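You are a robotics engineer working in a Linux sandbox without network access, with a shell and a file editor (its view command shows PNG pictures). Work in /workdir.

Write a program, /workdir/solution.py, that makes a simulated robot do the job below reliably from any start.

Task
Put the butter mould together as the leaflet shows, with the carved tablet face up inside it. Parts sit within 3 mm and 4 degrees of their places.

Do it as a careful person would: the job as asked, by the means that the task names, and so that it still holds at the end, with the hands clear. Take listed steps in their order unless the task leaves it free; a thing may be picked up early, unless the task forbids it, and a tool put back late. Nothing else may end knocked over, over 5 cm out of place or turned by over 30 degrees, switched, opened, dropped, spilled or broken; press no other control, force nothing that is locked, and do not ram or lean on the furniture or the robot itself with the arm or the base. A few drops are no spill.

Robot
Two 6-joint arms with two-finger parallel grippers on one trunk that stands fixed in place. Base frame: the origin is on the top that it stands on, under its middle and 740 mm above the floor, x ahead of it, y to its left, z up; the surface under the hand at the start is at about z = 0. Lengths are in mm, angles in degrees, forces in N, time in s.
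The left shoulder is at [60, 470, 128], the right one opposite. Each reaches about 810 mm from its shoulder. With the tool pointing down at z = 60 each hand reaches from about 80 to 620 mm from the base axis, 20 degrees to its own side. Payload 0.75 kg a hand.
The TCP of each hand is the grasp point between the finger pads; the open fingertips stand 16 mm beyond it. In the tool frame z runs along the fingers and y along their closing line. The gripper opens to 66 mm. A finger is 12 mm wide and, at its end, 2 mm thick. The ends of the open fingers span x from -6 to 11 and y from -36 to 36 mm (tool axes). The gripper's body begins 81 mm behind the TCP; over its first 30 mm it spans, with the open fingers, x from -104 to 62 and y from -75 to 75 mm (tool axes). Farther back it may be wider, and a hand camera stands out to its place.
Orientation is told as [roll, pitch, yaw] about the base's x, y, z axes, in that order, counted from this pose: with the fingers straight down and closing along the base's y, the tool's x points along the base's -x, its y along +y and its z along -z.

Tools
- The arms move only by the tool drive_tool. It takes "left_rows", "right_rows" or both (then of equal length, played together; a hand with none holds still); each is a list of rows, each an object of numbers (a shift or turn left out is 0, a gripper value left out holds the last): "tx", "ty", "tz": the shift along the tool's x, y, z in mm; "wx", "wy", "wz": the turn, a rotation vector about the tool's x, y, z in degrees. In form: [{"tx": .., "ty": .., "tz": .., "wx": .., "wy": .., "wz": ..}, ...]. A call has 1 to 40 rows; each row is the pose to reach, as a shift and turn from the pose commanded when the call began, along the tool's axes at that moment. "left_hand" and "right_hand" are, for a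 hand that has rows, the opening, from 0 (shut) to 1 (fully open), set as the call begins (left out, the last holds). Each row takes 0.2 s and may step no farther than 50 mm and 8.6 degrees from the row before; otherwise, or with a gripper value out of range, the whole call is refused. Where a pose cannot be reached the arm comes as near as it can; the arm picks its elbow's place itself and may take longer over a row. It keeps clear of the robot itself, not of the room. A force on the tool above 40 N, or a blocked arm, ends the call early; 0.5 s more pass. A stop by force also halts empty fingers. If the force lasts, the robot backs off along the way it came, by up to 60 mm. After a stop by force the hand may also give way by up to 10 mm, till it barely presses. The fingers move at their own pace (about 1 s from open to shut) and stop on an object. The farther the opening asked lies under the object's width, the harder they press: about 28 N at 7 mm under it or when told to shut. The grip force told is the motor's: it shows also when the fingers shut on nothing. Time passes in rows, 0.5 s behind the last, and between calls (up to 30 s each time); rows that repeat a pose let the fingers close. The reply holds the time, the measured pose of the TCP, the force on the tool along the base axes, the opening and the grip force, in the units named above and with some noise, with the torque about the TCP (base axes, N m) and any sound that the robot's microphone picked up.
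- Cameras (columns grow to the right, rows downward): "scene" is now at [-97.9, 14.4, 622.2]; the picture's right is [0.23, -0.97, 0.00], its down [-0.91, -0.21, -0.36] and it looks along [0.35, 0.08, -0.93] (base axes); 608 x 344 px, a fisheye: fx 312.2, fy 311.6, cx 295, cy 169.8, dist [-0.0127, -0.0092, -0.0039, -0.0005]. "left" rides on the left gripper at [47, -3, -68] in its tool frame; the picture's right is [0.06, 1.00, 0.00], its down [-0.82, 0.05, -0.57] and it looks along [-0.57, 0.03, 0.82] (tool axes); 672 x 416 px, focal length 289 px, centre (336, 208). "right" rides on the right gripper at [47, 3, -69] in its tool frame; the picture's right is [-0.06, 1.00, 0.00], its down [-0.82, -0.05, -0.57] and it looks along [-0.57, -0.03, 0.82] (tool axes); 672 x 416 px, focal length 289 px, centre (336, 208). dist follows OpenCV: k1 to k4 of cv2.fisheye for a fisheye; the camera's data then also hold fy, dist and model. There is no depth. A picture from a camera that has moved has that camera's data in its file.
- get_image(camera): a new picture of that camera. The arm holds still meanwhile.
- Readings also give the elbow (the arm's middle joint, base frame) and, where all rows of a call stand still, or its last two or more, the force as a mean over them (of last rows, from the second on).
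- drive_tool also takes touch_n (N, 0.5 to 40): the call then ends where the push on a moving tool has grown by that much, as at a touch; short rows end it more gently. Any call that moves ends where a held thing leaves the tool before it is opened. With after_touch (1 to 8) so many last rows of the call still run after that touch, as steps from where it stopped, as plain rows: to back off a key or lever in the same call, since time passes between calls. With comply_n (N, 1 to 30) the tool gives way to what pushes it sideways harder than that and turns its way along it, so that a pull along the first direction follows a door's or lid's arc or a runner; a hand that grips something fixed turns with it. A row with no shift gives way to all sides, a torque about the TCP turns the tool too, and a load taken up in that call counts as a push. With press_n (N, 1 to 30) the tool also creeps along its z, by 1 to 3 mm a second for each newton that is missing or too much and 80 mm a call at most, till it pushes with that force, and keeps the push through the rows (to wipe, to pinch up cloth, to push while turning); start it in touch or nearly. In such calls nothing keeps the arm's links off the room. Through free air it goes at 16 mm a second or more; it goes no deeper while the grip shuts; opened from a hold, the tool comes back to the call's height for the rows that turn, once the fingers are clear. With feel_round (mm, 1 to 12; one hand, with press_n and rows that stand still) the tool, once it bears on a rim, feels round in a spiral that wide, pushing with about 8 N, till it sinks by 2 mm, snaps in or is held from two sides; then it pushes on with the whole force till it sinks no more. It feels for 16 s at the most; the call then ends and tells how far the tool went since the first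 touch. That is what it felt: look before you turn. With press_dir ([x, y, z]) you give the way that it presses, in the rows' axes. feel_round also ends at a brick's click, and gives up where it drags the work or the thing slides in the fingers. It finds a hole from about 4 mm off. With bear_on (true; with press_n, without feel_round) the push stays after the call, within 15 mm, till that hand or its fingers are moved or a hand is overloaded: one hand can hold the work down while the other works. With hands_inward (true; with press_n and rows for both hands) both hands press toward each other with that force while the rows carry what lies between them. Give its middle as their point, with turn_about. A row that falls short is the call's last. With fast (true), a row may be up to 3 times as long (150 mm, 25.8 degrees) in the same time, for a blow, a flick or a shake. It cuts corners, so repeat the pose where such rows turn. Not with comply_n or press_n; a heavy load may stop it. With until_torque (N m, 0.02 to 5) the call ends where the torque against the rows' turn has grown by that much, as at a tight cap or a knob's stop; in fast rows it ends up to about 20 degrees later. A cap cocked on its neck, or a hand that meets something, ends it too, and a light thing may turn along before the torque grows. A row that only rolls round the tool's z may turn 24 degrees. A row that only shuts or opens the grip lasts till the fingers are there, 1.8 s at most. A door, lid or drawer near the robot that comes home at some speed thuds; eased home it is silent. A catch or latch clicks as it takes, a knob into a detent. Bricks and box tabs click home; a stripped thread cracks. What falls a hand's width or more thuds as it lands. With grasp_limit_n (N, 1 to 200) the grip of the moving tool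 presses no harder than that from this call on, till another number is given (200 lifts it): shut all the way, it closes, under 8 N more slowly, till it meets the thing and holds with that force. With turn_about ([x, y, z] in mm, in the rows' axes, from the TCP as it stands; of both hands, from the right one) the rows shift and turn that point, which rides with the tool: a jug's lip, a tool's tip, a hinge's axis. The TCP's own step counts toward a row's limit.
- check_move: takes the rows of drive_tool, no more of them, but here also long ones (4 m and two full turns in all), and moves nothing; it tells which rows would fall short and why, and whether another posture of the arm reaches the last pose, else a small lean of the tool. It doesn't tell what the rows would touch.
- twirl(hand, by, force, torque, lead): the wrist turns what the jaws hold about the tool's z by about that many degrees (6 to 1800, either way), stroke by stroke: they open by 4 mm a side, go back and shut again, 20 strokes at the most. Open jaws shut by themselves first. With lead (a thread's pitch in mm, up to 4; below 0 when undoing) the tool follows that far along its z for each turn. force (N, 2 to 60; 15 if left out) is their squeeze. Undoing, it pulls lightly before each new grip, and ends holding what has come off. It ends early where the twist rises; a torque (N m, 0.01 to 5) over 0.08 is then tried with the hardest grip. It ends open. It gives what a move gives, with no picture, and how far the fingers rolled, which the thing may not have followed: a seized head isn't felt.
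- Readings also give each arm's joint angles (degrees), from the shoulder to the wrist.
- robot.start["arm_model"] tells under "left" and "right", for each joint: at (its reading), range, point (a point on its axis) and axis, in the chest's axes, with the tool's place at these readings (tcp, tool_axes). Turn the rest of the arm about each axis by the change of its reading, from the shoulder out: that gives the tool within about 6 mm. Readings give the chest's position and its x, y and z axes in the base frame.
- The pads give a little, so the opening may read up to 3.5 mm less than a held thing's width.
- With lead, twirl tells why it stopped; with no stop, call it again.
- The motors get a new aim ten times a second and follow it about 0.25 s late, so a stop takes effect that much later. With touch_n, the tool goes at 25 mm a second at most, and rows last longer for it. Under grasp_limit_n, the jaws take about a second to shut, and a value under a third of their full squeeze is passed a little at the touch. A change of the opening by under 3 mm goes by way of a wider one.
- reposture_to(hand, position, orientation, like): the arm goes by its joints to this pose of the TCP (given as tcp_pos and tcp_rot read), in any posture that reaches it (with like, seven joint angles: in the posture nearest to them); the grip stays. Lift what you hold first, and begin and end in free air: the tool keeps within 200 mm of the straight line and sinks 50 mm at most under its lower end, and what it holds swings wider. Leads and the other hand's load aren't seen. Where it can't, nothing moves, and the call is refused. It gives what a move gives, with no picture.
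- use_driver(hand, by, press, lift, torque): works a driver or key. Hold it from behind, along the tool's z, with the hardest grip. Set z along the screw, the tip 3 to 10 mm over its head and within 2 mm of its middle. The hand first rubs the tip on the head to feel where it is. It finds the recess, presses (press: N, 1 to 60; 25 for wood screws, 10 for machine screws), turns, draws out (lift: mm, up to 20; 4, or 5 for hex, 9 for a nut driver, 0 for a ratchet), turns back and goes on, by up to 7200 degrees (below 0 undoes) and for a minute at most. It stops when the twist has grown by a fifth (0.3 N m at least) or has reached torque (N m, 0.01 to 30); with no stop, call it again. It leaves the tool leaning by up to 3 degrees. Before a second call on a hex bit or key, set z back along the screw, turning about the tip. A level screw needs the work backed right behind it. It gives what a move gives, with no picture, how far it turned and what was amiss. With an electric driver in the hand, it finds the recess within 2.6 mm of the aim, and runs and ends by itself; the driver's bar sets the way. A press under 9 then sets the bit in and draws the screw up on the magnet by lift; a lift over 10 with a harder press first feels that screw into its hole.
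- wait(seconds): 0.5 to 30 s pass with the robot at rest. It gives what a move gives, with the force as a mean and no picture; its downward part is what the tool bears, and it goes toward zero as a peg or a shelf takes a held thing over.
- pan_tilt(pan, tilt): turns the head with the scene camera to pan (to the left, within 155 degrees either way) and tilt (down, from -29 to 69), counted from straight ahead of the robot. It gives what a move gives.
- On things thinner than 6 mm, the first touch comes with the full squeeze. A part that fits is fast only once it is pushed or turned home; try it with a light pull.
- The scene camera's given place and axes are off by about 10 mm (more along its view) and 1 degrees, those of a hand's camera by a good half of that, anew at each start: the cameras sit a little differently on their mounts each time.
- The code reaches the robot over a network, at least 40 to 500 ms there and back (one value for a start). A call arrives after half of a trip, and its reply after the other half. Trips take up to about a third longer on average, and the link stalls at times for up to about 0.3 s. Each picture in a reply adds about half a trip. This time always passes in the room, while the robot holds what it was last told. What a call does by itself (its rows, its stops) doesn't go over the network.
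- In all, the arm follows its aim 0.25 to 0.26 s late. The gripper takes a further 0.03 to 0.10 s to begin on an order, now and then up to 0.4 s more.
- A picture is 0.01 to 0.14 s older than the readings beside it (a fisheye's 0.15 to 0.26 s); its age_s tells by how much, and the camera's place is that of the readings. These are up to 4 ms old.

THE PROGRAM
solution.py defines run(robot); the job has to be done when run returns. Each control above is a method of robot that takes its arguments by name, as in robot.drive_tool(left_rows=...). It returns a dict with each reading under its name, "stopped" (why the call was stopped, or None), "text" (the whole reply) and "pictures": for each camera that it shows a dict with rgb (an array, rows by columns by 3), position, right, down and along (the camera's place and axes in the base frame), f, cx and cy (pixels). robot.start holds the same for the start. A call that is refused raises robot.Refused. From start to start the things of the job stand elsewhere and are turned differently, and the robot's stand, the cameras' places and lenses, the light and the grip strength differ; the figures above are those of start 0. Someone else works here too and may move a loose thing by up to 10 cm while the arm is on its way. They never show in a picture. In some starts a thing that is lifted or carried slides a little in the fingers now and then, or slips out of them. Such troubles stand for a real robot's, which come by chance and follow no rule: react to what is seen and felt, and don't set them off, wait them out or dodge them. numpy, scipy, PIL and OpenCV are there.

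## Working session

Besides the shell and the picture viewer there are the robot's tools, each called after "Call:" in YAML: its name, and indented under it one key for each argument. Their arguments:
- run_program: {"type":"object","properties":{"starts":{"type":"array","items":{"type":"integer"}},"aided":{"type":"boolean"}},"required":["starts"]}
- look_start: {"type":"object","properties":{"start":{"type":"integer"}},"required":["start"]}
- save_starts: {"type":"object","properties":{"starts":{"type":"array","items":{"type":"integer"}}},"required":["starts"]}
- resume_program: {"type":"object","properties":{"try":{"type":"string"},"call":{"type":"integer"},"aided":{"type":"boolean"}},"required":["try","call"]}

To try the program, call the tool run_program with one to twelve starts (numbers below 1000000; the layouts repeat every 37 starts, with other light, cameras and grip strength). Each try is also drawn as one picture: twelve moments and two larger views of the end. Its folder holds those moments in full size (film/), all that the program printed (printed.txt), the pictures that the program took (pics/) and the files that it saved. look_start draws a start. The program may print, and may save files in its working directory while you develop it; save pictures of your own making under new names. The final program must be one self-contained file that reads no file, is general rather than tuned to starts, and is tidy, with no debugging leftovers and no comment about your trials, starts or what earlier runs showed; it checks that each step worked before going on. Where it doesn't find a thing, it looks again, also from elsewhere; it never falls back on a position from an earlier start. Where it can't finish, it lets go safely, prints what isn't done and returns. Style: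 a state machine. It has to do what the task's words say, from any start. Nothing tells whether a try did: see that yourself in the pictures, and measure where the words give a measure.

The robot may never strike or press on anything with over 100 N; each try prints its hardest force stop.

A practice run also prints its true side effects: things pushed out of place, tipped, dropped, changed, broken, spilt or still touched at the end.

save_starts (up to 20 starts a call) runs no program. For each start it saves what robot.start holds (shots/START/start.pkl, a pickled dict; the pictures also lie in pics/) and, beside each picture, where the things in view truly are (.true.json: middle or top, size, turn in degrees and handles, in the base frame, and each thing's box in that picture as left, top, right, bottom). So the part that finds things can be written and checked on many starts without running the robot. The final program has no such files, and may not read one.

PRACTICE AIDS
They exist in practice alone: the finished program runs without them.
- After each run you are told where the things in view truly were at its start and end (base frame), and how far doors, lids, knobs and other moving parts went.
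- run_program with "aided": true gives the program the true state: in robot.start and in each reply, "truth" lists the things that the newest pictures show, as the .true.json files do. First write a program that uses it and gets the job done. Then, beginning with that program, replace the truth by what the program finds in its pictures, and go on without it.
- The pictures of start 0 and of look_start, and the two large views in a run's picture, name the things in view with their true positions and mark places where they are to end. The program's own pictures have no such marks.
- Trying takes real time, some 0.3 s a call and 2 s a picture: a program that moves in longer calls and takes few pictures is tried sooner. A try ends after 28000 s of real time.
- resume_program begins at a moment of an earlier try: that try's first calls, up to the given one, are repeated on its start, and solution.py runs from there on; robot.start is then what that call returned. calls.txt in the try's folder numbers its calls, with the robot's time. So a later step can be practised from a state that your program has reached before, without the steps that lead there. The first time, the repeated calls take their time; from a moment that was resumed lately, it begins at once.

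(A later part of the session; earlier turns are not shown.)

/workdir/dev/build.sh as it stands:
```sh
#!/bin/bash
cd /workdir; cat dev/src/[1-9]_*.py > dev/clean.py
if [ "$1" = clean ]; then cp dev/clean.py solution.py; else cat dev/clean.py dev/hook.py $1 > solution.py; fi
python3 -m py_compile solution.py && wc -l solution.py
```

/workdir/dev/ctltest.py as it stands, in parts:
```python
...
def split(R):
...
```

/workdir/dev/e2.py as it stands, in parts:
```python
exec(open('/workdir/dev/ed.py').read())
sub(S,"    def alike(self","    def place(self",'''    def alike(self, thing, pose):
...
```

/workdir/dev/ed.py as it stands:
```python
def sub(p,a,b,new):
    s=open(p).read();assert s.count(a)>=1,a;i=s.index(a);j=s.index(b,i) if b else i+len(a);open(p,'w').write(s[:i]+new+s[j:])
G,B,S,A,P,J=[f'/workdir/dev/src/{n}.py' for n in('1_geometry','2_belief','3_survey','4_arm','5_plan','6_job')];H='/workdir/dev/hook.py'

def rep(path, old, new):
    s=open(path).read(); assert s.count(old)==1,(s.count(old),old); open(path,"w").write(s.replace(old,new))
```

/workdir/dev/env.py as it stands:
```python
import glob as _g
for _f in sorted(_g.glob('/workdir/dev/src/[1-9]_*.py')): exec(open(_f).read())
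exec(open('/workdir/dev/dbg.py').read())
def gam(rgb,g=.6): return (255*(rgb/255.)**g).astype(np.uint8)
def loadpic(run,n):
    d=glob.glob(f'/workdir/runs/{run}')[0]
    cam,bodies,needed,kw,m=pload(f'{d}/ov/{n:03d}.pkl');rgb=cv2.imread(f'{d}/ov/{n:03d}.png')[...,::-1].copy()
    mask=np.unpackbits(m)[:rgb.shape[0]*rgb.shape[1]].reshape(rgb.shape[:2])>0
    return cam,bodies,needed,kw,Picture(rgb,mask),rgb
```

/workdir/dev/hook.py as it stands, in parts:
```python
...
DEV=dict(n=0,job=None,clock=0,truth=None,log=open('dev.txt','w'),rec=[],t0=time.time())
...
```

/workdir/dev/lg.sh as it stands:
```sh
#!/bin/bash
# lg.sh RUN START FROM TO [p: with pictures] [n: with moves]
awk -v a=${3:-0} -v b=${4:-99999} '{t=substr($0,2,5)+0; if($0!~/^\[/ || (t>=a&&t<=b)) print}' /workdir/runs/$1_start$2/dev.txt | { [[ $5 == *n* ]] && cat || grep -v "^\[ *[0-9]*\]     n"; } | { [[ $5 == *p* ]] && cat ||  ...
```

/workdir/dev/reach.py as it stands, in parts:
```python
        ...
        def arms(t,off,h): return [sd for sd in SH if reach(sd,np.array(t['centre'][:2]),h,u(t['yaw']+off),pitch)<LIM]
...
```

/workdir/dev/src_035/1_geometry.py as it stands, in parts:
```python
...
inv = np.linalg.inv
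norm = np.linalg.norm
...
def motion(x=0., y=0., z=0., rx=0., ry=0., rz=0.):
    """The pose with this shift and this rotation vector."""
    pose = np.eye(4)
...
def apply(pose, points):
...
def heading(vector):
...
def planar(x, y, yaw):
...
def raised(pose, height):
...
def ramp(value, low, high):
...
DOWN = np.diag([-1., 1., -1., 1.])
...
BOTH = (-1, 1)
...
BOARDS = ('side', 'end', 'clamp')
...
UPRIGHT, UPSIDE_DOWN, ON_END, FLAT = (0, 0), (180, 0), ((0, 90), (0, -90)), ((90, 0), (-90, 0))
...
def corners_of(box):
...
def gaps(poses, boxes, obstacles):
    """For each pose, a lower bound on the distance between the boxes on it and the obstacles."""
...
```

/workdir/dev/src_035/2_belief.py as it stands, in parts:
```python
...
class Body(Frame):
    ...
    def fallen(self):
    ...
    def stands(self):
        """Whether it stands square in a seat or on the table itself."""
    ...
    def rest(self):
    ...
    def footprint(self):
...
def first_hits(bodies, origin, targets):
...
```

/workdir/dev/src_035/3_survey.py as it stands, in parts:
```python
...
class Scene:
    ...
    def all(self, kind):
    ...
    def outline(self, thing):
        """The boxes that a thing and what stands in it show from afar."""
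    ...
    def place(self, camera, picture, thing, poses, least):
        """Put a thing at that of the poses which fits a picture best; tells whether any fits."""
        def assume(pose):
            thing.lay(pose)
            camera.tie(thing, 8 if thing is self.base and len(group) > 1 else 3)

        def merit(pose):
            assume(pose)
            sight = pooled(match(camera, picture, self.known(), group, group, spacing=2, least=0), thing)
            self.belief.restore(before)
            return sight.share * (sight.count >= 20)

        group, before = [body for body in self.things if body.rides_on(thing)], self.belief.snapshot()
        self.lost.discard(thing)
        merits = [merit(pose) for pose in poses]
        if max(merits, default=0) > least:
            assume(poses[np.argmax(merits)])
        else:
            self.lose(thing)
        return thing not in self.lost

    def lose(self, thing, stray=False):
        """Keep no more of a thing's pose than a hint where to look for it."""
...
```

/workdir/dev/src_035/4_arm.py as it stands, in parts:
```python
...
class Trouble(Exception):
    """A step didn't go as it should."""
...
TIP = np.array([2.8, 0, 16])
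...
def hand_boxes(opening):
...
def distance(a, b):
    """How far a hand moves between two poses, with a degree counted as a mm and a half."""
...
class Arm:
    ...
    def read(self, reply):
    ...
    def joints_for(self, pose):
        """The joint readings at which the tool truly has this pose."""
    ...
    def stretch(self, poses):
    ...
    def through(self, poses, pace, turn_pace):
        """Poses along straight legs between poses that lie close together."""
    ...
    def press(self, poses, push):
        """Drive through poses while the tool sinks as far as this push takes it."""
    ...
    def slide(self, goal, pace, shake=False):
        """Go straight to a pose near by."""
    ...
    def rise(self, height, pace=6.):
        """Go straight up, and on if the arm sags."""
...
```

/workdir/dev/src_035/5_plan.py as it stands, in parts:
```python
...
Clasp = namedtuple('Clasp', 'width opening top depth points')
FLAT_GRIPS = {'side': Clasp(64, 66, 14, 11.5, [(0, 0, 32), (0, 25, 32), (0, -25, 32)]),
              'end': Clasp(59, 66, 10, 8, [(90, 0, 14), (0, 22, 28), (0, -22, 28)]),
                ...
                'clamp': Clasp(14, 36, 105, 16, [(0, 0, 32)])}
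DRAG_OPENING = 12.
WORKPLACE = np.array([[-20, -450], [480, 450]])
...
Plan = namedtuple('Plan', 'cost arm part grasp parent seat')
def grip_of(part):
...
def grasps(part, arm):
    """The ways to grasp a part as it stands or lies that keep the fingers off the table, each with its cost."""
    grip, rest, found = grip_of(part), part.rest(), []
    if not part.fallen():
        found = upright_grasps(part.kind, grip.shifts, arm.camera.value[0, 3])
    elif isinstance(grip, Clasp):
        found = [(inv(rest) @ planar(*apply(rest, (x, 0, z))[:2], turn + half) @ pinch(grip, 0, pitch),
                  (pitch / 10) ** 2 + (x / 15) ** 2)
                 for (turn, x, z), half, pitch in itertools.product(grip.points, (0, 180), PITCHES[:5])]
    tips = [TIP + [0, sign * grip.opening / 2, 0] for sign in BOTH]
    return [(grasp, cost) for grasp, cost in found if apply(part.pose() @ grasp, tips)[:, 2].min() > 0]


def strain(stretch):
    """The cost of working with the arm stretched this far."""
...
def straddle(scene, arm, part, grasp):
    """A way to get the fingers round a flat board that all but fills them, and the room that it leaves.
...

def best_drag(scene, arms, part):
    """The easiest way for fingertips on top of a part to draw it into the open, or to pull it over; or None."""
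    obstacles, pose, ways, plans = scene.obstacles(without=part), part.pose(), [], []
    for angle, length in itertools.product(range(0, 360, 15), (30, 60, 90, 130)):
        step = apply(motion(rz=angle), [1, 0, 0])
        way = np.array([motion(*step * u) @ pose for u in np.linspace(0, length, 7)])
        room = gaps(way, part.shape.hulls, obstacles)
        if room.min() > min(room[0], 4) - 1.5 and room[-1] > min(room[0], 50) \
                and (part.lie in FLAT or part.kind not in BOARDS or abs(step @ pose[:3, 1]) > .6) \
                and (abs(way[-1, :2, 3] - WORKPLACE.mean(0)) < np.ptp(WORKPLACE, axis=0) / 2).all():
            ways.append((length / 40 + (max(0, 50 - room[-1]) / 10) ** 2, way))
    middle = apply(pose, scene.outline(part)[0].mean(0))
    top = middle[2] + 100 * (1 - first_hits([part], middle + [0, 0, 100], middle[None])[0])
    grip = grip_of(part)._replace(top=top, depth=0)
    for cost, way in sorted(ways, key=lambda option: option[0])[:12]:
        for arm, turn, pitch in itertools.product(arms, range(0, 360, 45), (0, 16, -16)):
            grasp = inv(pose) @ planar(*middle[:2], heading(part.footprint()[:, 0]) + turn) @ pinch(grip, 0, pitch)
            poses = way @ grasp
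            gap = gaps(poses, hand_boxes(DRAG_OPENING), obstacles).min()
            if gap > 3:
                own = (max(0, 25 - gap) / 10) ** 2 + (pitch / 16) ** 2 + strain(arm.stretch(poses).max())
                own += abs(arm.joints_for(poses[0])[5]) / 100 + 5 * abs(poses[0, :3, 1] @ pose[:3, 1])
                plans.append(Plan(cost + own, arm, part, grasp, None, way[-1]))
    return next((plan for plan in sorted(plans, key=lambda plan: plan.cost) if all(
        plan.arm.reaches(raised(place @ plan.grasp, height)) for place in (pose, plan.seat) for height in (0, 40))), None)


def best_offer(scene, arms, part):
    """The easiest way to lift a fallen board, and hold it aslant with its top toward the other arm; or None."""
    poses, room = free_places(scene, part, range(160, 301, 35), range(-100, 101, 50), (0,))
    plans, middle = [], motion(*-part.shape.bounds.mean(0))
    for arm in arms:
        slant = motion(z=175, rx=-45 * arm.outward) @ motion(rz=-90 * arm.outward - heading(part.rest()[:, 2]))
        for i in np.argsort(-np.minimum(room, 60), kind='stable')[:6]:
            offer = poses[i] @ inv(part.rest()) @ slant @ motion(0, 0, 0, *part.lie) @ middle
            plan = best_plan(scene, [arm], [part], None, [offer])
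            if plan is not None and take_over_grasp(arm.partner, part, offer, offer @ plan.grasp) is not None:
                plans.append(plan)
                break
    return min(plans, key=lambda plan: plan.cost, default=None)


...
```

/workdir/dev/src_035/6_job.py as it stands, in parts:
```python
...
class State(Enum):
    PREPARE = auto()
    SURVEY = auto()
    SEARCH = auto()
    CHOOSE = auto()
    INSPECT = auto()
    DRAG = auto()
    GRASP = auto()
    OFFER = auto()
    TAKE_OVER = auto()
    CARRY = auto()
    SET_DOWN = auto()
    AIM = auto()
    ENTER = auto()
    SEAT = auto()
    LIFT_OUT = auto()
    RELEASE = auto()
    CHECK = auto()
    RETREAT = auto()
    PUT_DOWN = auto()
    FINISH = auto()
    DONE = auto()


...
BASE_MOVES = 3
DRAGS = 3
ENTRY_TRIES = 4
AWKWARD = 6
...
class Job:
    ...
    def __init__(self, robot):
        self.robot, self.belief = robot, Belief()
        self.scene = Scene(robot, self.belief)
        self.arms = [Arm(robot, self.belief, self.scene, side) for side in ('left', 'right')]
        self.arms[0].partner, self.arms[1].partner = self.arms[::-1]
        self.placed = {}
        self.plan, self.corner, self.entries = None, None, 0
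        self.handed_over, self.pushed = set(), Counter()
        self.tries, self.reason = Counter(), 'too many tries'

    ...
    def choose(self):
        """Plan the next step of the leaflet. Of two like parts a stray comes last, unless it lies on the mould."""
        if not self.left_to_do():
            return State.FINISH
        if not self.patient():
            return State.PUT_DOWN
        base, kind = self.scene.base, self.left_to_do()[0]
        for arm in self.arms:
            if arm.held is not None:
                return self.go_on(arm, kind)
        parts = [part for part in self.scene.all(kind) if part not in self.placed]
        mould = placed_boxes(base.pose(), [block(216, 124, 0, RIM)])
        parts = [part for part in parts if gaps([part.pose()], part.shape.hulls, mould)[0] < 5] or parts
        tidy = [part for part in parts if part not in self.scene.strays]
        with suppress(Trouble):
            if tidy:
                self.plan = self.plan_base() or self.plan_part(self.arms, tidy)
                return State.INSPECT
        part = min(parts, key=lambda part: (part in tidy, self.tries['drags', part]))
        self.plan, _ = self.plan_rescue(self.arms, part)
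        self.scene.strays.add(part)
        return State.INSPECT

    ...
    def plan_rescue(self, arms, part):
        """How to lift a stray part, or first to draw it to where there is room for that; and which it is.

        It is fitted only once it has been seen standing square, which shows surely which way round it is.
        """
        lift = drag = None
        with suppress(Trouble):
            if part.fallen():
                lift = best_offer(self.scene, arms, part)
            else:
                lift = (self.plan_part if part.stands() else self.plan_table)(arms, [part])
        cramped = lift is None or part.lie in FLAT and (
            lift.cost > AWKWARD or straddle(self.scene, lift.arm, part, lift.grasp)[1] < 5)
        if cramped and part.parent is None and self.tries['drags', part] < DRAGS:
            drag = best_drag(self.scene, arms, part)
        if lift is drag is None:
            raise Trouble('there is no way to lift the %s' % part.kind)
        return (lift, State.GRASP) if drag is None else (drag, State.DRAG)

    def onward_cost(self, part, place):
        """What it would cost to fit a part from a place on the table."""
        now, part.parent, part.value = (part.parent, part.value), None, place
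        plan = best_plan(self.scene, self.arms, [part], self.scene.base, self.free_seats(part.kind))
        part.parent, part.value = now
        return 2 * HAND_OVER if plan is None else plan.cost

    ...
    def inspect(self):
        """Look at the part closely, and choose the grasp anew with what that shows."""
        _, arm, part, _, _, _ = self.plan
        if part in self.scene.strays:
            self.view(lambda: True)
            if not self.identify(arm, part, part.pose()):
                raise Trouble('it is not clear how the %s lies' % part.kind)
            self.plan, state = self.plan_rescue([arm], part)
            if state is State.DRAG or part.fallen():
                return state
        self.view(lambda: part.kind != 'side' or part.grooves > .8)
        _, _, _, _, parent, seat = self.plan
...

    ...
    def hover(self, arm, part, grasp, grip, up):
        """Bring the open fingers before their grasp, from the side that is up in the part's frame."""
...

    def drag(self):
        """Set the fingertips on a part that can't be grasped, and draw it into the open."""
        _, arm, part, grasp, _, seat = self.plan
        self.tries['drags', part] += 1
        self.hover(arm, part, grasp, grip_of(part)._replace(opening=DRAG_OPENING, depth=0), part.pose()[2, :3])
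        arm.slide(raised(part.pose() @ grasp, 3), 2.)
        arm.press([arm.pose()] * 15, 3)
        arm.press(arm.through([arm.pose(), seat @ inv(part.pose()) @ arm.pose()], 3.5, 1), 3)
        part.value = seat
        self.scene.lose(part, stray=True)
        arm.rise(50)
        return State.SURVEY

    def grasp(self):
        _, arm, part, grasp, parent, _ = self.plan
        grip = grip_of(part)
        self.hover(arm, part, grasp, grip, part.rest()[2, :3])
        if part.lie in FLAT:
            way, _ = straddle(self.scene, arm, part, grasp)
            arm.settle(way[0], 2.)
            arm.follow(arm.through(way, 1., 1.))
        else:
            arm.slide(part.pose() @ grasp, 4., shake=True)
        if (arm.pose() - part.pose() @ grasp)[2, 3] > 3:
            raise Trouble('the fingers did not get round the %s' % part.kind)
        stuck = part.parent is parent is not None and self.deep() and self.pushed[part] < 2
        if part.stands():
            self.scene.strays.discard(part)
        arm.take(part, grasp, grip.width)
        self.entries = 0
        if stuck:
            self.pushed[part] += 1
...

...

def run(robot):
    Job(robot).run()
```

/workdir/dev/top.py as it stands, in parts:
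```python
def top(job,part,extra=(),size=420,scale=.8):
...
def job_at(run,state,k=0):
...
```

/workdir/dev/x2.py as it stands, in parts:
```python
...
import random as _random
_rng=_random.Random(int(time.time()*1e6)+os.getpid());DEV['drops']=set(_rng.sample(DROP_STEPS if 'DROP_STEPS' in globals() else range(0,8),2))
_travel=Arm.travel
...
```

```bash
cd /workdir; cat > /tmp/e3.py <<'E'
exec(open('/workdir/dev/ed.py').read())
sub(P,"def best_drag(","def best_offer(",'''def ways_out(scene, part):
    """Straight ways into the open for a part, each with its cost, the easiest first. A board on edge falls over."""
    obstacles, pose, ways = scene.obstacles(without=part), part.pose(), []
    for angle, length in itertools.product(np.arange(0, 360, 7.5), (30, 60, 100, 150, 220)):
        step = apply(motion(rz=heading(part.footprint()[:, 0]) + angle), [1, 0, 0])
        way = np.array([motion(*step * u) @ pose for u in np.linspace(0, length, 7)])
        room = gaps(way, part.shape.hulls, obstacles)
        scrape = max(0, min(room[0], 4) - room.min())
        if scrape < 9 and room[-1] > min(room[0], 30) \\
                and (part.lie in FLAT or part.kind not in BOARDS or abs(step @ pose[:3, 1]) > .6) \\
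                and (abs(way[-1, :2, 3] - WORKPLACE.mean(0)) < np.ptp(WORKPLACE, axis=0) / 2).all():
            ways.append((length / 40 + (scrape / 3) ** 2 + (max(0, 50 - room[-1]) / 10) ** 2, way))
    return sorted(ways, key=lambda option: option[0])


def fingerings(part, box, step):
    """Where and how turned the fingertips can shift a part: on top of it or behind it; the cost, and if behind."""
    pose, foot, found = part.pose(), part.footprint(), []
    middle = apply(pose, box.mean(0))
    for turn in heading(foot[:, 0]) + np.arange(0, 360, 45):
        tips = apply(motion(*middle, rz=turn), [(0, sign * (DRAG_OPENING / 2 + 4), 0) for sign in BOTH])
        tops = [tip[2] + 100 * (1 - first_hits([part], tip + [0, 0, 100], tip[None])[0]) for tip in tips]
        if np.isfinite(tops).all():
            found.append((motion(*middle[:2], max(tops), rz=turn), 14 * ramp(norm(foot[:2, 2]), .1, .25), False))
    for (axis, size), sign, turn in itertools.product(zip(pose[:3, :3].T, np.ptp(box, axis=0)), BOTH, (0, 180)):
        if sign * axis @ step > .95:
            x, y, z = middle - sign * axis * (size / 2 + 14)
            found.append((motion(x, y, max(3, z - 4), rz=heading(axis) + turn), 2 + 150 * (1 - abs(axis @ step)), True))
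    return found


def best_shift(scene, arms, part, tried):
    """The easiest way to draw or push a part into the open that hasn't been tried, and whether it is a push."""
    obstacles, box, best = scene.obstacles(without=part), scene.outline(part)[0], (np.inf, None, False)
    for cost, way in ways_out(scene, part):
        if cost > best[0]:
            break
        step = (way[-1] - way[0])[:3, 3]
        for (place, own, behind), pitch in itertools.product(fingerings(part, box, step / norm(step)), (0, 16, -16)):
            grasp = inv(way[0]) @ place @ motion(ry=pitch) @ DOWN @ motion(*-TIP)
            poses = way @ grasp
            gap = gaps(poses, hand_boxes(DRAG_OPENING), obstacles).min()
            own += cost + (max(0, 25 - gap) / 10) ** 2 + (pitch / 16) ** 2
            own += 8 * sum(norm(other.grasp[:3, 3] - grasp[:3, 3]) + distance(other.seat, way[-1]) < 60 for other in tried)
            for arm in arms:
                total = own + strain(arm.stretch(poses).max()) + abs(arm.joints_for(poses[0])[5]) / 100
                if gap > 1 and total < best[0] and all(map(arm.reaches, [*poses[::6], *raised(poses[::6], 40)])):
                    best = total, Plan(total, arm, part, grasp, None, way[-1]), behind
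    return best[1:]


''')
rep(P,"DRAG_OPENING = 12.","DRAG_OPENING = 28.")
rep(P,"[(0, 0, 32), (0, 25, 32), (0, -25, 32)]","[(0, x, 32) for x in (0, 25, -25, 50, -50)]")
rep(P,"(pitch / 10) ** 2 + (x / 15) ** 2)","(pitch / 10) ** 2 + (x / 18) ** 2)")
rep(J,"    DRAG = auto()\n","    DRAG = auto()\n    PUSH = auto()\n")
rep(J,"DRAGS = 3\n","SHIFTS = 5\n")
rep(J,"self.handed_over, self.pushed = set(), Counter()","self.handed_over, self.pushed, self.shifts = set(), Counter(), []")
rep(J,"""        part = min(parts, key=lambda part: (part in tidy, self.tries['drags', part]))
""","""        part = min(parts, key=lambda part: part in tidy)
""")
sub(J,"        lift = drag = None\n","    def onward_cost",'''        lift, tried = None, [plan for plan in self.shifts if plan.part is part]
        with suppress(Trouble):
            if part.fallen():
                lift = best_offer(self.scene, arms, part)
            else:
                lift = (self.plan_part if part.stands() else self.plan_table)(arms, [part])
        cramped = lift is None or part.lie in FLAT and (
            lift.cost > AWKWARD + 3 * len(tried) or straddle(self.scene, lift.arm, part, lift.grasp)[1] < 5 - len(tried))
        if cramped and part.parent is None and len(tried) < SHIFTS:
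            shift, behind = best_shift(self.scene, arms, part, tried)
            if shift is not None:
                return shift, State.PUSH if behind else State.DRAG
        if lift is None:
            raise Trouble('there is no way to lift the %s' % part.kind)
        return lift, State.GRASP

''')
rep(J,"""        \"\"\"How to lift a stray part, or first to draw it to where there is room for that; and which it is.

        It is fitted only once it has been seen standing square, which shows surely which way round it is.
        \"\"\"
""","""        \"\"\"How to lift a stray part, or first to shift it to where there is room for that; and which it is.\"\"\"
""")
rep(J,"            if state is State.DRAG or part.fallen():","            if state is not State.GRASP or part.fallen():")
sub(J,"    def drag(self):","    def grasp(self):",'''    def drag(self):
        """Set the fingertips on a part that can't be grasped, and draw it into the open."""
        arm = self.plan.arm
        way = self.begin_shift(3)
        arm.press([arm.pose()] * 15, 5)
        arm.press(arm.through([arm.pose(), way @ arm.pose()], 3.5, 1), 5)
        arm.rise(50)
        return State.SURVEY

    def push(self):
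        """Set the fingertips behind a part that can't be grasped, and push it into the open."""
        arm = self.plan.arm
        way = self.begin_shift(0)
        arm.slide(way @ arm.pose(), 5.)
        arm.slide(arm.pose() @ motion(*-8 * way[:3, 3] @ arm.pose()[:3, :3] / norm(way[:3, 3])), 4.)
        arm.rise(50)
        return State.SURVEY

    def begin_shift(self, height):
        """Lower the fingertips to a height over their place at the part; gives the way that they have to go."""
        _, arm, part, grasp, _, seat = self.plan
        self.shifts.append(self.plan)
        start, way = part.pose() @ grasp, seat @ inv(part.pose())
        depth = max(0, apply(part.pose(), corners_of(part.shape.bounds))[:, 2].max() - apply(start, TIP)[2])
        self.hover(arm, part, grasp, grip_of(part)._replace(opening=DRAG_OPENING, depth=depth), part.pose()[2, :3])
        arm.slide(raised(part.pose() @ grasp, height), 2.)
        part.value = motion(*.8 * way[:3, 3]) @ part.pose()
        self.scene.lose(part, stray=True)
        return motion(*way[:3, 3])

''')
rep(J,"""        if part.stands():
            self.scene.strays.discard(part)
""","""        # An end is all but square: only where it stands free is it plain which way round it is.
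        if part.kind != 'end' or part.stands():
            self.scene.strays.discard(part)
""")
rep(S,"""        merits = [merit(pose) for pose in poses]
        if max(merits, default=0) > least:
            assume(poses[np.argmax(merits)])
""","""        merits = [merit(pose) for pose in poses]
        if max(merits, default=0) > least:
            assume(poses[np.argmax(merits + .03 * np.array(poses)[:, 2, 2])])
""")
E
python3 /tmp/e3.py; python3 - <<'E'
exec(open('/workdir/dev/env.py').read());exec(open('/workdir/dev/top.py').read())
ims=[]
for r,k in(('035_start118',0),('035_start134',0),('035_start151',1),('031_start111',0),('031_start108',0),('031_start108',1),('031_start113',0),('035_start131',0),('031_start115',0)):
    j=job_at(r,'drag',k);p=j.plan.part;t=time.time();pl,b=best_shift(j.scene,j.arms,p,[]);l=best_offer(j.scene,j.arms,p) if p.fallen() else None
    print(r,pl and round(pl.cost,1),b,round(time.time()-t,1),l and round(l.cost,1))
    ims.append(top(j,p,[(pl.seat,p.shape.hulls,(0,0,255)),(p.pose()@pl.grasp,hand_boxes(28)[[4,8]],(255,0,255))] if pl else [],330,.55))
cv2.imwrite('/workdir/pics/a.png',np.vstack([np.hstack(ims[i:i+3]) for i in (0,3,6)])[...,::-1])
E
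```

```text
035_start118 24.1 False 2.8 None
035_start134 35.0 False 3.9 None
035_start151 23.2 False 0.9 4.9
031_start111 19.9 False 4.6 None
031_start108 3.5 False 1.0 7.2
031_start108 17.4 False 8.6 6.5
031_start113 3.7 False 0.9 13.4
035_start131 3.4 False 1.3 3.5
031_start115 22.6 False 1.2 None
```

View /workdir/pics/a.png

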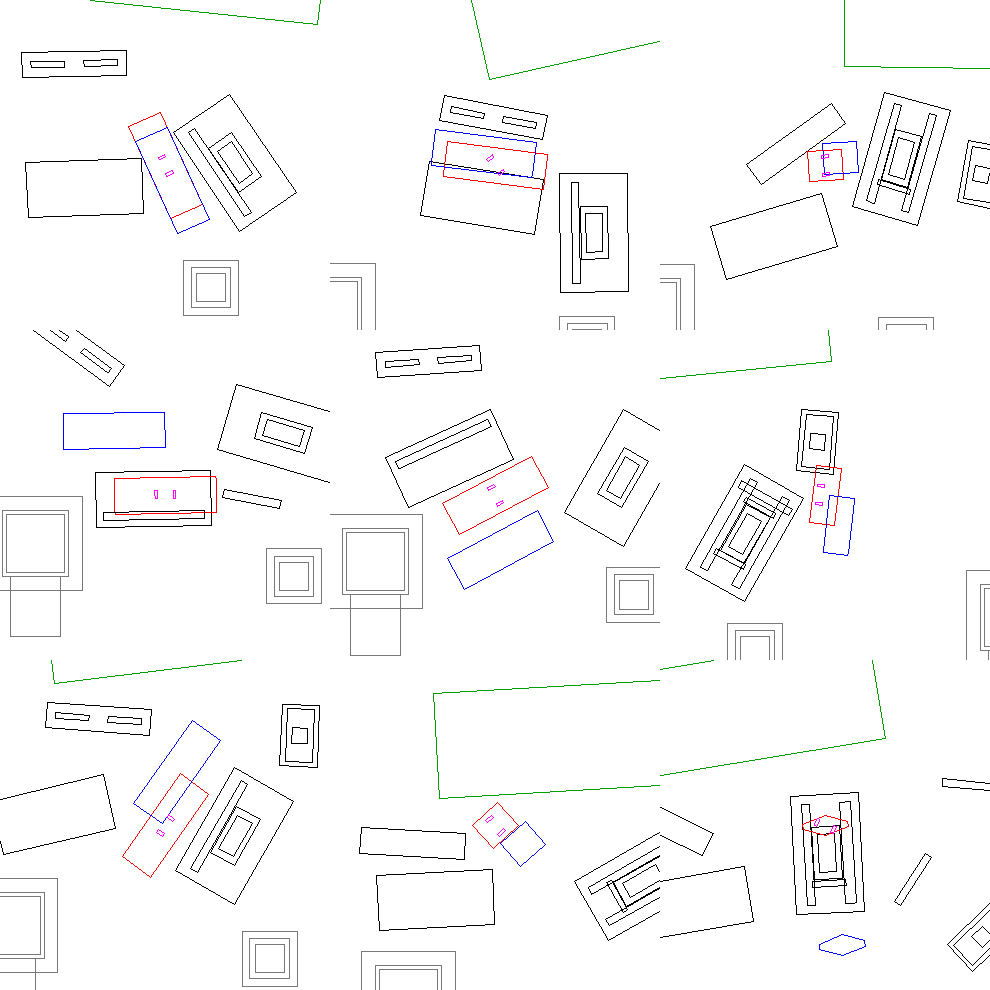

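```bash
cd /workdir; cat > /tmp/e4.py <<'E'
exec(open('/workdir/dev/ed.py').read())
sub(P,"def ways_out(","def fingerings(",'''def ways_out(scene, part, holds):
    """Straight ways to where a part has room for a hold, with costs, the easiest first. A board on edge falls over."""
    obstacles, pose, foot, ways = scene.obstacles(without=part), part.pose(), part.footprint(), []
    middle = apply(pose, part.shape.bounds.mean(0))
    for angle, length in itertools.product(np.arange(0, 360, 7.5), (30, 60, 100, 150, 220)):
        step = apply(motion(rz=heading(foot[:, 0]) + angle), [1, 0, 0])
        way = np.array([motion(*step * u) @ pose for u in np.linspace(0, length, 7)])
        goal = planar(*(middle + step * length)[:2], heading(foot[:, 0])) @ part.rest()
        room = gaps([*way, goal], part.shape.hulls, obstacles)
        scrape = max(0, min(room[0], 4) - room.min())
        if scrape < 9 and (part.lie in FLAT or part.kind not in BOARDS or abs(step @ pose[:3, 1]) > .6) \\
                and (abs(goal[:2, 3] - WORKPLACE.mean(0)) < np.ptp(WORKPLACE, axis=0) / 2).all():
            round_hand = gaps(goal @ holds, hand_boxes(grip_of(part).opening), obstacles).max() if holds else room[-1]
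            cost = (max(0, 30 - round_hand) / 6) ** 2 + (max(0, 20 - room[-1]) / 12) ** 2
            ways.append((cost + length / 40 + (scrape / 3) ** 2, way))
    return sorted(ways, key=lambda option: option[0])


''')
rep(P,"""    for cost, way in ways_out(scene, part):
""","""    for cost, way in ways_out(scene, part, [grasp for grasp, cost in grasps(part, arms[0]) if cost < 2]):
""")
rep(P,"""            found.append((motion(x, y, max(3, z - 4), rz=heading(axis) + turn), 2 + 150 * (1 - abs(axis @ step)), True))
""","""            found += [(motion(x, y, max(3, z + up), rz=heading(axis) + turn), 4 + up / 2 + 150 * (1 - abs(axis @ step)), True)
                      for up in (-4, 2)]
""")
rep(P,"own += cost + (max(0, 25 - gap) / 10) ** 2 + (pitch / 16) ** 2","own += cost + (max(0, 20 - gap) / 10) ** 2 + (pitch / 16) ** 2")
E
python3 /tmp/e4.py; cat > /tmp/t1.py <<'E'
exec(open('/workdir/dev/env.py').read());exec(open('/workdir/dev/top.py').read())
ims=[]
for r,k in(('035_start118',0),('035_start134',0),('035_start151',1),('031_start111',0),('031_start108',0),('031_start108',1),('031_start113',0),('035_start131',0),('031_start115',0)):
    j=job_at(r,'drag',k);p=j.plan.part;t=time.time();pl,b=best_shift(j.scene,j.arms,p,[]);l=best_offer(j.scene,j.arms,p) if p.fallen() else None
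    print(r,pl and round(pl.cost,1),b,round(time.time()-t,1),l and round(l.cost,1))
    ims.append(top(j,p,[(pl.seat,p.shape.hulls,(0,0,255)),(p.pose()@pl.grasp,hand_boxes(28)[[4,8]],(255,0,255))] if pl else [],330,.55))
cv2.imwrite('/workdir/pics/a.png',np.vstack([np.hstack(ims[i:i+3]) for i in (0,3,6)])[...,::-1])
E
python3 /tmp/t1.py
```

```text
035_start118 9.1 False 3.0 None
035_start134 16.3 True 2.6 None
035_start151 15.5 False 1.1 4.9
031_start111 18.8 False 4.2 None
031_start108 1.5 False 1.8 7.2
031_start108 16.2 False 8.2 6.5
031_start113 2.2 False 2.7 13.4
035_start131 2.5 False 2.6 3.5
031_start115 27.8 False 0.6 None
```

View /workdir/pics/a.png

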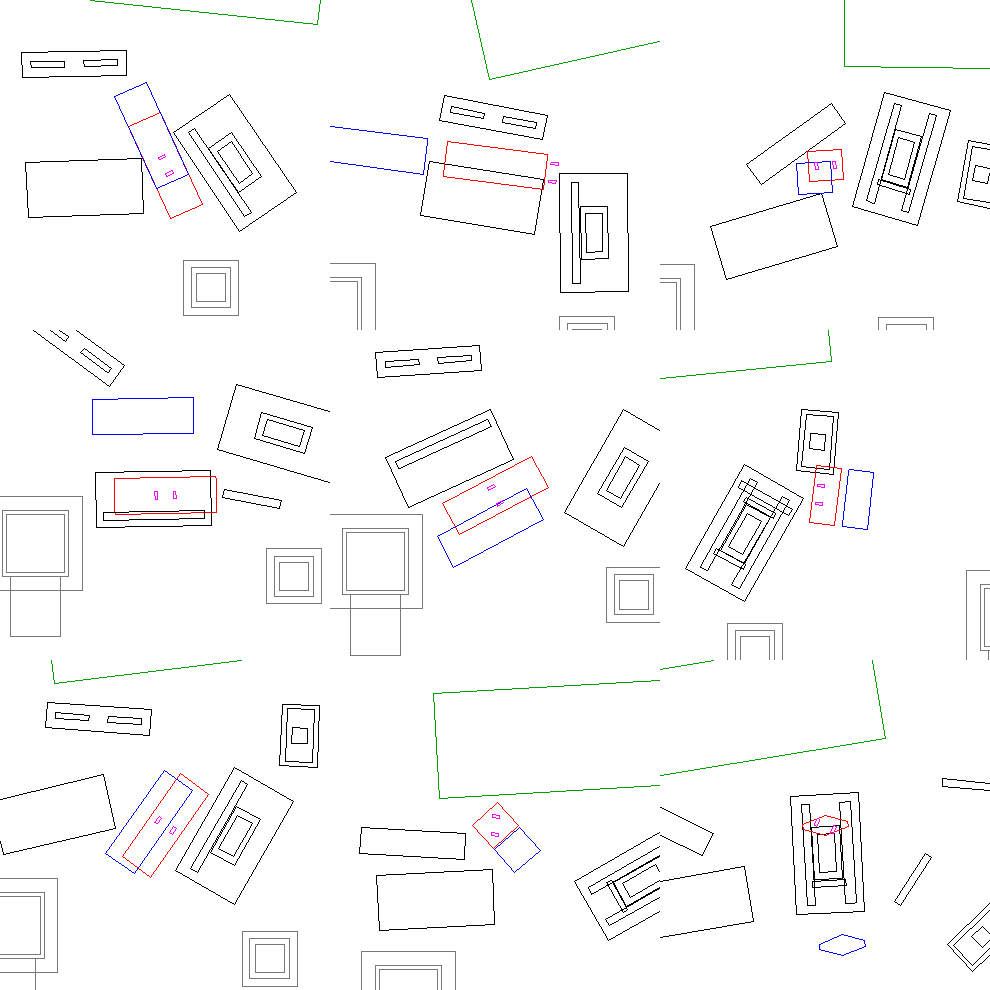

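```bash
cd /workdir; python3 - <<'E'
exec(open('/workdir/dev/ed.py').read())
rep(J,"< 5 - len(tried))","< 5 - 4 * len(tried))")
E
cat dev/x1.py | cut -c1-300; for s in 118 134 151; do ls runs/035_start$s/st | sort -n | grep -B3 -m1 drag | tr '\n' ' '; echo; done; ls runs/031_start111/st | sort -n | grep -B3 -m1 drag | tr '\n' ' ';  ls runs/031_start115/st | sort -n | grep -B8 -m1 drag | tr '\n' ' '
```

```text
RESUME={530:'026_start87/st/241_survey.pkl',434:'026_start90/st/211_survey.pkl'}
158_search.pkl 174_choose.pkl 174_inspect.pkl 177_drag.pkl 
145_survey.pkl 147_choose.pkl 147_inspect.pkl 150_drag.pkl 
288_survey.pkl 290_choose.pkl 290_inspect.pkl 293_drag.pkl 
98_search.pkl 131_choose.pkl 131_inspect.pkl 134_drag.pkl 223_survey.pkl 225_search.pkl 296_choose.pkl 296_inspect.pkl 299_retreat.pkl 302_survey.pkl 304_choose.pkl 304_inspect.pkl 307_drag.pkl 
```

```bash
cd /workdir; cat > dev/mkres.py <<'E'
# python3 dev/mkres.py RUN_startK/st/CALL_state.pkl ...
import sys
d={}
for f in sys.argv[1:]:
    run=f.split('/')[0];n=f.split('/')[-1].split('_')[0]
    t=[l.split()[1] for l in open(f'/workdir/runs/{run}/calls.txt') if l.split()[0]==n][0];d[float(t)]=f
open('/workdir/dev/x1.py','w').write(f'''
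RESUME={d!r}
def experiment(job):
    job.__dict__.setdefault('shifts',[])
    for a in job.arms:a.__dict__.setdefault('leeways',{{}})
    job.run(State[RESUME[min(RESUME,key=lambda t:abs(t-DEV['start_clock']))].split('/')[-1][:-4].split('_',1)[1].upper()])
''');print(d)
E
python3 - <<'E'
exec(open('/workdir/dev/ed.py').read())
rep(H,"def run(robot):\n    try:\n","def run(robot):\n    DEV['start_clock']=robot.start['clock']\n    try:\n")
E
python3 dev/mkres.py 035_start118/st/174_choose.pkl 035_start134/st/147_choose.pkl 035_start151/st/290_choose.pkl 031_start111/st/131_choose.pkl; dev/build.sh dev/x1.py
```

```text
{308.6: '035_start118/st/174_choose.pkl', 281.0: '035_start134/st/147_choose.pkl', 684.6: '035_start151/st/290_choose.pkl', 307.5: '031_start111/st/131_choose.pkl'}
2505 solution.py
```

Call:
resume_program:
  try: "035_start118"
  call: 174
  aided: true

```text
start 118: the program ran to its end; ended at 1516 s after 450 calls; force stops 0; side effects: none; picture: runs/036_start118/film.png
truly, at the start (base frame, mm): butter mould base middle [226.0, -44.0, 14.0], turned -145.0 degrees; carved tablet middle [225.0, -429.0, 9.0], turned -91.0 degrees; grooved side middle [151.0, 226.0, 38.0], turned -87.0 degrees; end board middle [402.0, 296.0, 34.0], turned -89.0 degrees; wooden clamp middle [376.0, -499.0, 23.0], turned -28.0 degrees; grooved side middle [207.0, 229.0, 38.0], turned -87.0 degrees; end board middle [405.0, 200.0, 34.0], turned -89.0 degrees; wooden clamp middle [319.0, -241.0, 23.0], turned 99.0 degrees; butter rammer middle [457.0, -302.0, 32.0], turned -99.0 degrees; side holder middle [179.0, 228.0, 8.0], turned -87.0 degrees; end holder middle [404.0, 248.0, 8.0], turned -89.0 degrees; leaflet middle [591.0, 10.0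, 133.0], turned -96.0 degrees
truly, at the end (base frame, mm): butter mould base middle [224.0, -44.0, 14.0], turned -146.0 degrees; carved tablet middle [225.0, -44.0, 30.0], turned 34.0 degrees; grooved side middle [232.0, 83.0, 7.0], turned 30.0 degrees; end board middle [402.0, 296.0, 34.0], turned -89.0 degrees; wooden clamp middle [376.0, -499.0, 23.0], turned -28.0 degrees; grooved side middle [205.0, -17.0, 51.0], turned -146.0 degrees; end board middle [405.0, 200.0, 34.0], turned -89.0 degrees; wooden clamp middle [319.0, -241.0, 23.0], turned 99.0 degrees; butter rammer middle [457.0, -302.0, 32.0], turned -99.0 degrees; end holder middle [404.0, 248.0, 8.0], turned -89.0 degrees; side holder middle [179.0, 229.0, 8.0], turned -87.0 degrees
340s INSPECT side the side is not where it was seen
1009s SEARCH side not found: base, tablet, clamp, side
1072s SEARCH side the right arm did not follow
1322s SEARCH side not found: side
1516s SEARCH side not found: side
Not in place: side, side, end, end, clamp, clamp, rammer (not found: side).
checks 1 cpu 427 real 2495
```

Call:
resume_program:
  try: "035_start134"
  call: 147
  aided: true

```text
start 134: the program ran to its end; ended at 1120 s after 406 calls; force stops 0; side effects: none; picture: runs/037_start134/film.png
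truly, at the start (base frame, mm): butter mould base middle [347.0, -96.0, 14.0], turned -3.0 degrees; carved tablet middle [366.0, -444.0, 9.0], turned -118.0 degrees; grooved side middle [239.0, 194.0, 38.0], turned -99.0 degrees; end board middle [421.0, 218.0, 34.0], turned -100.0 degrees; wooden clamp middle [86.0, -203.0, 23.0], turned -173.0 degrees; grooved side middle [294.0, 185.0, 38.0], turned -99.0 degrees; end board middle [403.0, 124.0, 34.0], turned -100.0 degrees; wooden clamp middle [121.0, -333.0, 23.0], turned 31.0 degrees; butter rammer middle [316.0, -242.0, 32.0], turned 167.0 degrees; end holder middle [412.0, 171.0, 8.0], turned -100.0 degrees; side holder middle [267.0, 190.0, 8.0], turned -99.0 degrees; leaflet middle [614.0, -4.0, 133.0], turned -77.0 degrees
truly, at the end (base frame, mm): butter mould base middle [205.0, -13.0, 14.0], turned 1.0 degrees; carved tablet middle [205.0, -13.0, 30.0], turned 1.0 degrees; grooved side middle [205.0, 20.0, 51.0], turned -179.0 degrees; end board middle [260.0, -12.0, 55.0], turned 91.0 degrees; wooden clamp middle [131.0, -14.0, 76.0], turned 1.0 degrees; grooved side middle [206.0, -46.0, 51.0], turned 1.0 degrees; end board middle [151.0, -14.0, 55.0], turned -89.0 degrees; wooden clamp middle [279.0, -12.0, 76.0], turned -179.0 degrees; butter rammer middle [206.0, -12.0, 97.0], turned -180.0 degrees
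576s CHECK end the side does not sit right
717s CARRY clamp the clamp is not where it was seen
722s SURVEY clamp the clamp slipped from the fingers
The butter mould is together.
checks 25 cpu 124 real 2267
```

```bash
cd /workdir; W=190 dev/lg.sh 036 118 300 1100 p | grep -v "CHECK_MOVE\| pic " | head -75
```

```text
[ 340] RECOVER call 138 left side w 66.0 Missing('the side is not where it was seen')
[ 340] RETREAT call 138 left side w 66.0
[ 348] SURVEY call 141
[ 352] HEAD 4 call 143 (0.2s) base:380/0.13 sh:223/0.06 eh:119/0.01 ramm:126/0.04 tabl:100/0.16 clam:101/0.07 clam:89/0.00 side:133/0.11 side:131/0.20 end:39/0.00 end:36/0.00
[ 352] HEAD 5 call 143 (0.6s) sh:288/0.43 eh:136/0.86 ramm:105/0.75 clam:89/0.51 clam:83/0.88 side:132/0.88 end:48/0.92 end:45/0.70
[ 362] HEAD 6 call 146 (0.2s) sh:330/0.43 eh:137/0.90 ramm:105/0.77 clam:83/0.86 side:132/0.86 end:48/0.92 end:45/0.70
[ 362] HEAD 7 call 146 (0.6s) sh:288/0.41 eh:137/0.90 ramm:104/0.78 clam:89/0.53 clam:83/0.88 side:132/0.86 end:48/0.92 end:44/0.74
[ 372] HEAD 8 call 149 (0.1s) eh:137/0.88 ramm:104/0.75 clam:83/0.90 end:48/0.92 end:44/0.74
[ 372] HEAD 9 call 149 (0.5s) sh:288/0.43 eh:136/0.89 ramm:104/0.75 clam:89/0.52 clam:83/0.90 side:132/0.88 end:48/0.94 end:44/0.74
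[ 372] SEARCH call 149
[ 389] LOCATE 32026 (array([156., 244., 18.]), array([-0.09, -0.99, -0.13])) 2.3s
[ 389] PLACE side False merits [0.28 0.19 0.2 0.31] centre [147. 233. 31.] up [0.02 0.95 0.32] (-90, 0) true ([232.0, 83.0, 7.0], 90)
[ 413] LOCATE 34650 (array([195., 146., 21.]), array([ 0.03, -1. , 0.08])) 3.0s
[ 429] LOCATE 40808 (array([232., 109., 8.]), array([ 0.03, -1. , 0.01])) 3.1s
[ 429] PLACE side True merits [0.41 0.41 0.67 0.77] centre [231. 109. 7.] up [ 0. -1. 0.] (-90, 0) true ([232.0, 83.0, 7.0], 90)
[ 447] HEAD 20 call 176 (0.2s) sh:330/0.41 eh:135/0.90 ramm:104/0.78 clam:83/0.89 side:171/0.00 side:132/0.86 end:48/0.94 end:43/0.68
[ 447] HEAD 21 call 176 (0.6s) sh:287/0.43 eh:135/0.90 ramm:104/0.77 clam:89/0.55 clam:83/0.89 side:132/0.88 end:48/0.94 end:43/0.68
[ 463] LOCATE 28877 (array([206., 162., 21.]), array([ 0.09, 0.07, -0.99])) 4.2s
[ 480] LOCATE 40825 (array([174., 218., 10.]), array([0.1 , 0.03, 0.99])) 3.7s
[ 496] LOCATE 34862 (array([230., 281., 13.]), array([-0.01, -0.04, 1. ])) 3.8s
[ 512] LOCATE 15407 (array([183., 221., 15.]), array([ 0.01, -0.11, 0.99])) 3.6s
[ 528] LOCATE 36786 (array([182., 231., 8.]), array([-0.08, -0.01, 1. ])) 4.4s
[ 528] PLACE base False merits [0.5 0.44] centre [260. 19. 13.] up [-0. -0. 1.] (0, 0) true ([225.0, -44.0, 14.0], 0)
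[ 547] LOCATE 30184 (array([185., 229., 17.]), array([ 0.02, -0.06, -1. ])) 4.1s
[ 547] PLACE base False merits [0.15 0.13] centre [260. 19. 13.] up [-0. -0. 1.] (0, 0) true ([225.0, -44.0, 14.0], 0)
[ 567] LOCATE 40559 (array([183., 161., 6.]), array([0.13, 0.08, 0.99])) 3.8s
[ 588] LOCATE 23620 (array([241., 80., 25.]), array([ 0.12, -0.03, 0.99])) 3.5s
[ 605] LOCATE 13896 (array([206., 15., 56.]), array([ 0.48, -0.34, -0.81])) 4.2s
[ 622] LOCATE 37386 (array([199., 146., 16.]), array([ 0.07, -0.06, -1. ])) 3.6s
[ 635] HEAD 52 call 248 (0.2s) sh:331/0.40 eh:133/0.89 ramm:104/0.75 clam:83/0.89 side:133/0.86 end:48/0.94 end:44/0.81
[ 635] HEAD 53 call 248 (0.5s) sh:286/0.39 eh:133/0.89 ramm:104/0.75 clam:89/0.53 clam:83/0.89 side:133/0.88 end:48/0.94 end:44/0.81
[ 650] LOCATE 19399 (array([221., 25., 15.]), array([ 0.04, -0.11, 0.99])) 2.6s
[ 665] LOCATE 17898 (array([220., 64., 14.]), array([-0.06, 0.06, -1. ])) 3.4s
[ 665] PLACE side holder False merits [0.08 0.08] centre [223. -40. 8.] up [ 0. -0. 1.] (0, 0) true ([179.0, 229.0, 8.0], 0)
[ 682] LOCATE 29695 (array([175., 240., 25.]), array([-0. , 0.08, -1. ])) 2.6s
[ 682] PLACE side holder False merits [0.37 0.26] centre [223. -40. 8.] up [ 0. -0. 1.] (0, 0) true ([179.0, 229.0, 8.0], 0)
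[ 698] LOCATE 51636 (array([202., 164., 15.]), array([0.04, 0.04, 1. ])) 3.0s
[ 719] LOCATE 32283 (array([202., 106., 14.]), array([-0.02, 0.1 , -0.99])) 2.9s
[ 719] PLACE side holder False merits [0.12 0.12] centre [223. -40. 8.] up [ 0. -0. 1.] (0, 0) true ([179.0, 229.0, 8.0], 0)
[ 736] LOCATE 21509 (array([228., -30., 18.]), array([-0.05, -0.17, -0.98])) 3.4s
[ 736] PLACE side holder False merits [0.46 0.17] centre [223. -40. 8.] up [ 0. -0. 1.] (0, 0) true ([179.0, 229.0, 8.0], 0)
[ 754] LOCATE 40647 (array([236., 39., 24.]), array([ 0.17, -0.25, -0.95])) 2.6s
[ 770] LOCATE 50933 (array([211., 135., 16.]), array([ 0.03, -0.07, -1. ])) 2.6s
[ 787] LOCATE 34809 (array([184., 175., 12.]), array([-0.06, 0.05, -1. ])) 2.6s
[ 787] PLACE side holder False merits [0.18 0.14] centre [223. -40. 8.] up [ 0. -0. 1.] (0, 0) true ([179.0, 229.0, 8.0], 0)
[ 807] LOCATE 21163 (array([183., 244., 20.]), array([ 0.01, 0.13, -0.99])) 3.2s
[ 818] HEAD 84 call 321 (0.1s) eh:133/0.90 ramm:104/0.78 clam:83/0.89 end:48/0.94 end:44/0.74
[ 818] HEAD 85 call 321 (0.5s) sh:287/0.42 eh:133/0.90 ramm:104/0.78 clam:89/0.53 clam:83/0.89 side:133/0.89 end:48/0.94 end:44/0.71
[ 833] LOCATE 36015 (array([178., 173., 10.]), array([0.08, 0.99, 0.08])) 2.9s
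[ 849] LOCATE 44152 (array([163., 284., 21.]), array([ 0.07, 0.99, -0.1 ])) 2.0s
[ 864] LOCATE 19919 (array([135., 284., 21.]), array([-0. , 1. , -0.02])) 3.0s
[ 864] PLACE clamp False merits [0.34 0.34 0.47 0.47] centre [141. 76. 23.] up [ 0. -0. 1.] (90, 0) true ([319.0, -241.0, 23.0], 0)
[ 884] LOCATE 33400 (array([201., 294., 21.]), array([-0.02, 1. , -0.01])) 2.5s
[ 904] LOCATE 40257 (array([170., 214., 15.]), array([ 0.05, -0.97, 0.25])) 2.1s
[ 924] LOCATE 24673 (array([169., 286., 13.]), array([-0.02, 1. , -0.05])) 2.2s
[ 938] LOCATE 24984 (array([175., 274., 24.]), array([ 0.01, 1. , -0.05])) 2.0s
[ 938] PLACE clamp False merits [0.28 0.14 0.09 0.09] centre [141. 76. 23.] up [ 0. -0. 1.] (90, 0) true ([319.0, -241.0, 23.0], 0)
[ 956] LOCATE 42169 (array([175., 193., 15.]), array([ 0. , -0.99, 0.11])) 2.0s
[ 974] LOCATE 22879 (array([175., 187., 8.]), array([-0.04, 1. , -0.07])) 2.1s
[ 974] PLACE clamp False merits [0.05 0.04 0.07 0.09] centre [141. 76. 23.] up [ 0. -0. 1.] (90, 0) true ([319.0, -241.0, 23.0], 0)
[ 996] LOCATE 46793 (array([213., 107., 15.]), array([ 0.12, 0.99, -0.12])) 2.3s
[ 1009] HEAD 116 call 397 (0.2s) sh:323/0.41 eh:133/0.91 ramm:104/0.76 clam:83/0.89 side:133/0.87 end:48/0.94 end:44/0.71
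[ 1009] HEAD 117 call 397 (0.5s) sh:280/0.39 eh:133/0.91 ramm:104/0.76 clam:89/0.53 clam:83/0.89 side:133/0.90 end:48/0.94 end:44/0.71
[ 1009] RECOVER call 397 left side w 66.0 Trouble('not found: base, tablet, clamp, side')
[ 1009] SURVEY call 397
[ 1009] HEAD 118 call 398 (0.2s) sh:323/0.41 eh:133/0.88 ramm:104/0.78 clam:83/0.89 side:133/0.88 end:48/0.94 end:44/0.71
[ 1009] HEAD 119 call 398 (0.5s) sh:280/0.41 eh:132/0.88 ramm:104/0.76 clam:89/0.54 clam:83/0.89 side:133/0.88 end:48/0.94 end:44/0.71
[ 1021] HEAD 120 call 401 (0.2s) sh:324/0.39 eh:132/0.90 ramm:104/0.79 clam:83/0.89 side:133/0.87 end:48/0.94 end:44/0.71
[ 1021] HEAD 121 call 401 (0.5s) sh:282/0.39 eh:132/0.88 ramm:104/0.79 clam:89/0.53 clam:83/0.89 side:133/0.87 end:48/0.94 end:44/0.71
[ 1031] HEAD 122 call 404 (0.1s) eh:132/0.90 ramm:104/0.76 clam:83/0.89 end:48/0.94 end:44/0.74
[ 1031] HEAD 123 call 404 (0.5s) sh:282/0.40 eh:132/0.90 ramm:104/0.76 clam:89/0.51 clam:83/0.89 side:133/0.89 end:48/0.94 end:44/0.74
[ 1031] SEARCH call 404
[ 1051] LOCATE 46561 (array([232., -59., 42.]), array([0.08, 1. , 0.04])) 2.4s
[ 1072] RECOVER call 419 left side w 66.0 Trouble('the right arm did not follow')
[ 1072] SURVEY call 419
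```

```bash
cd /workdir; sed -i 's/else range(0,8),2))/else range(1,7),3))/' dev/x2.py; dev/build.sh dev/x2.py; cp -r dev/src dev/src_038
```

```text
2522 solution.py
```

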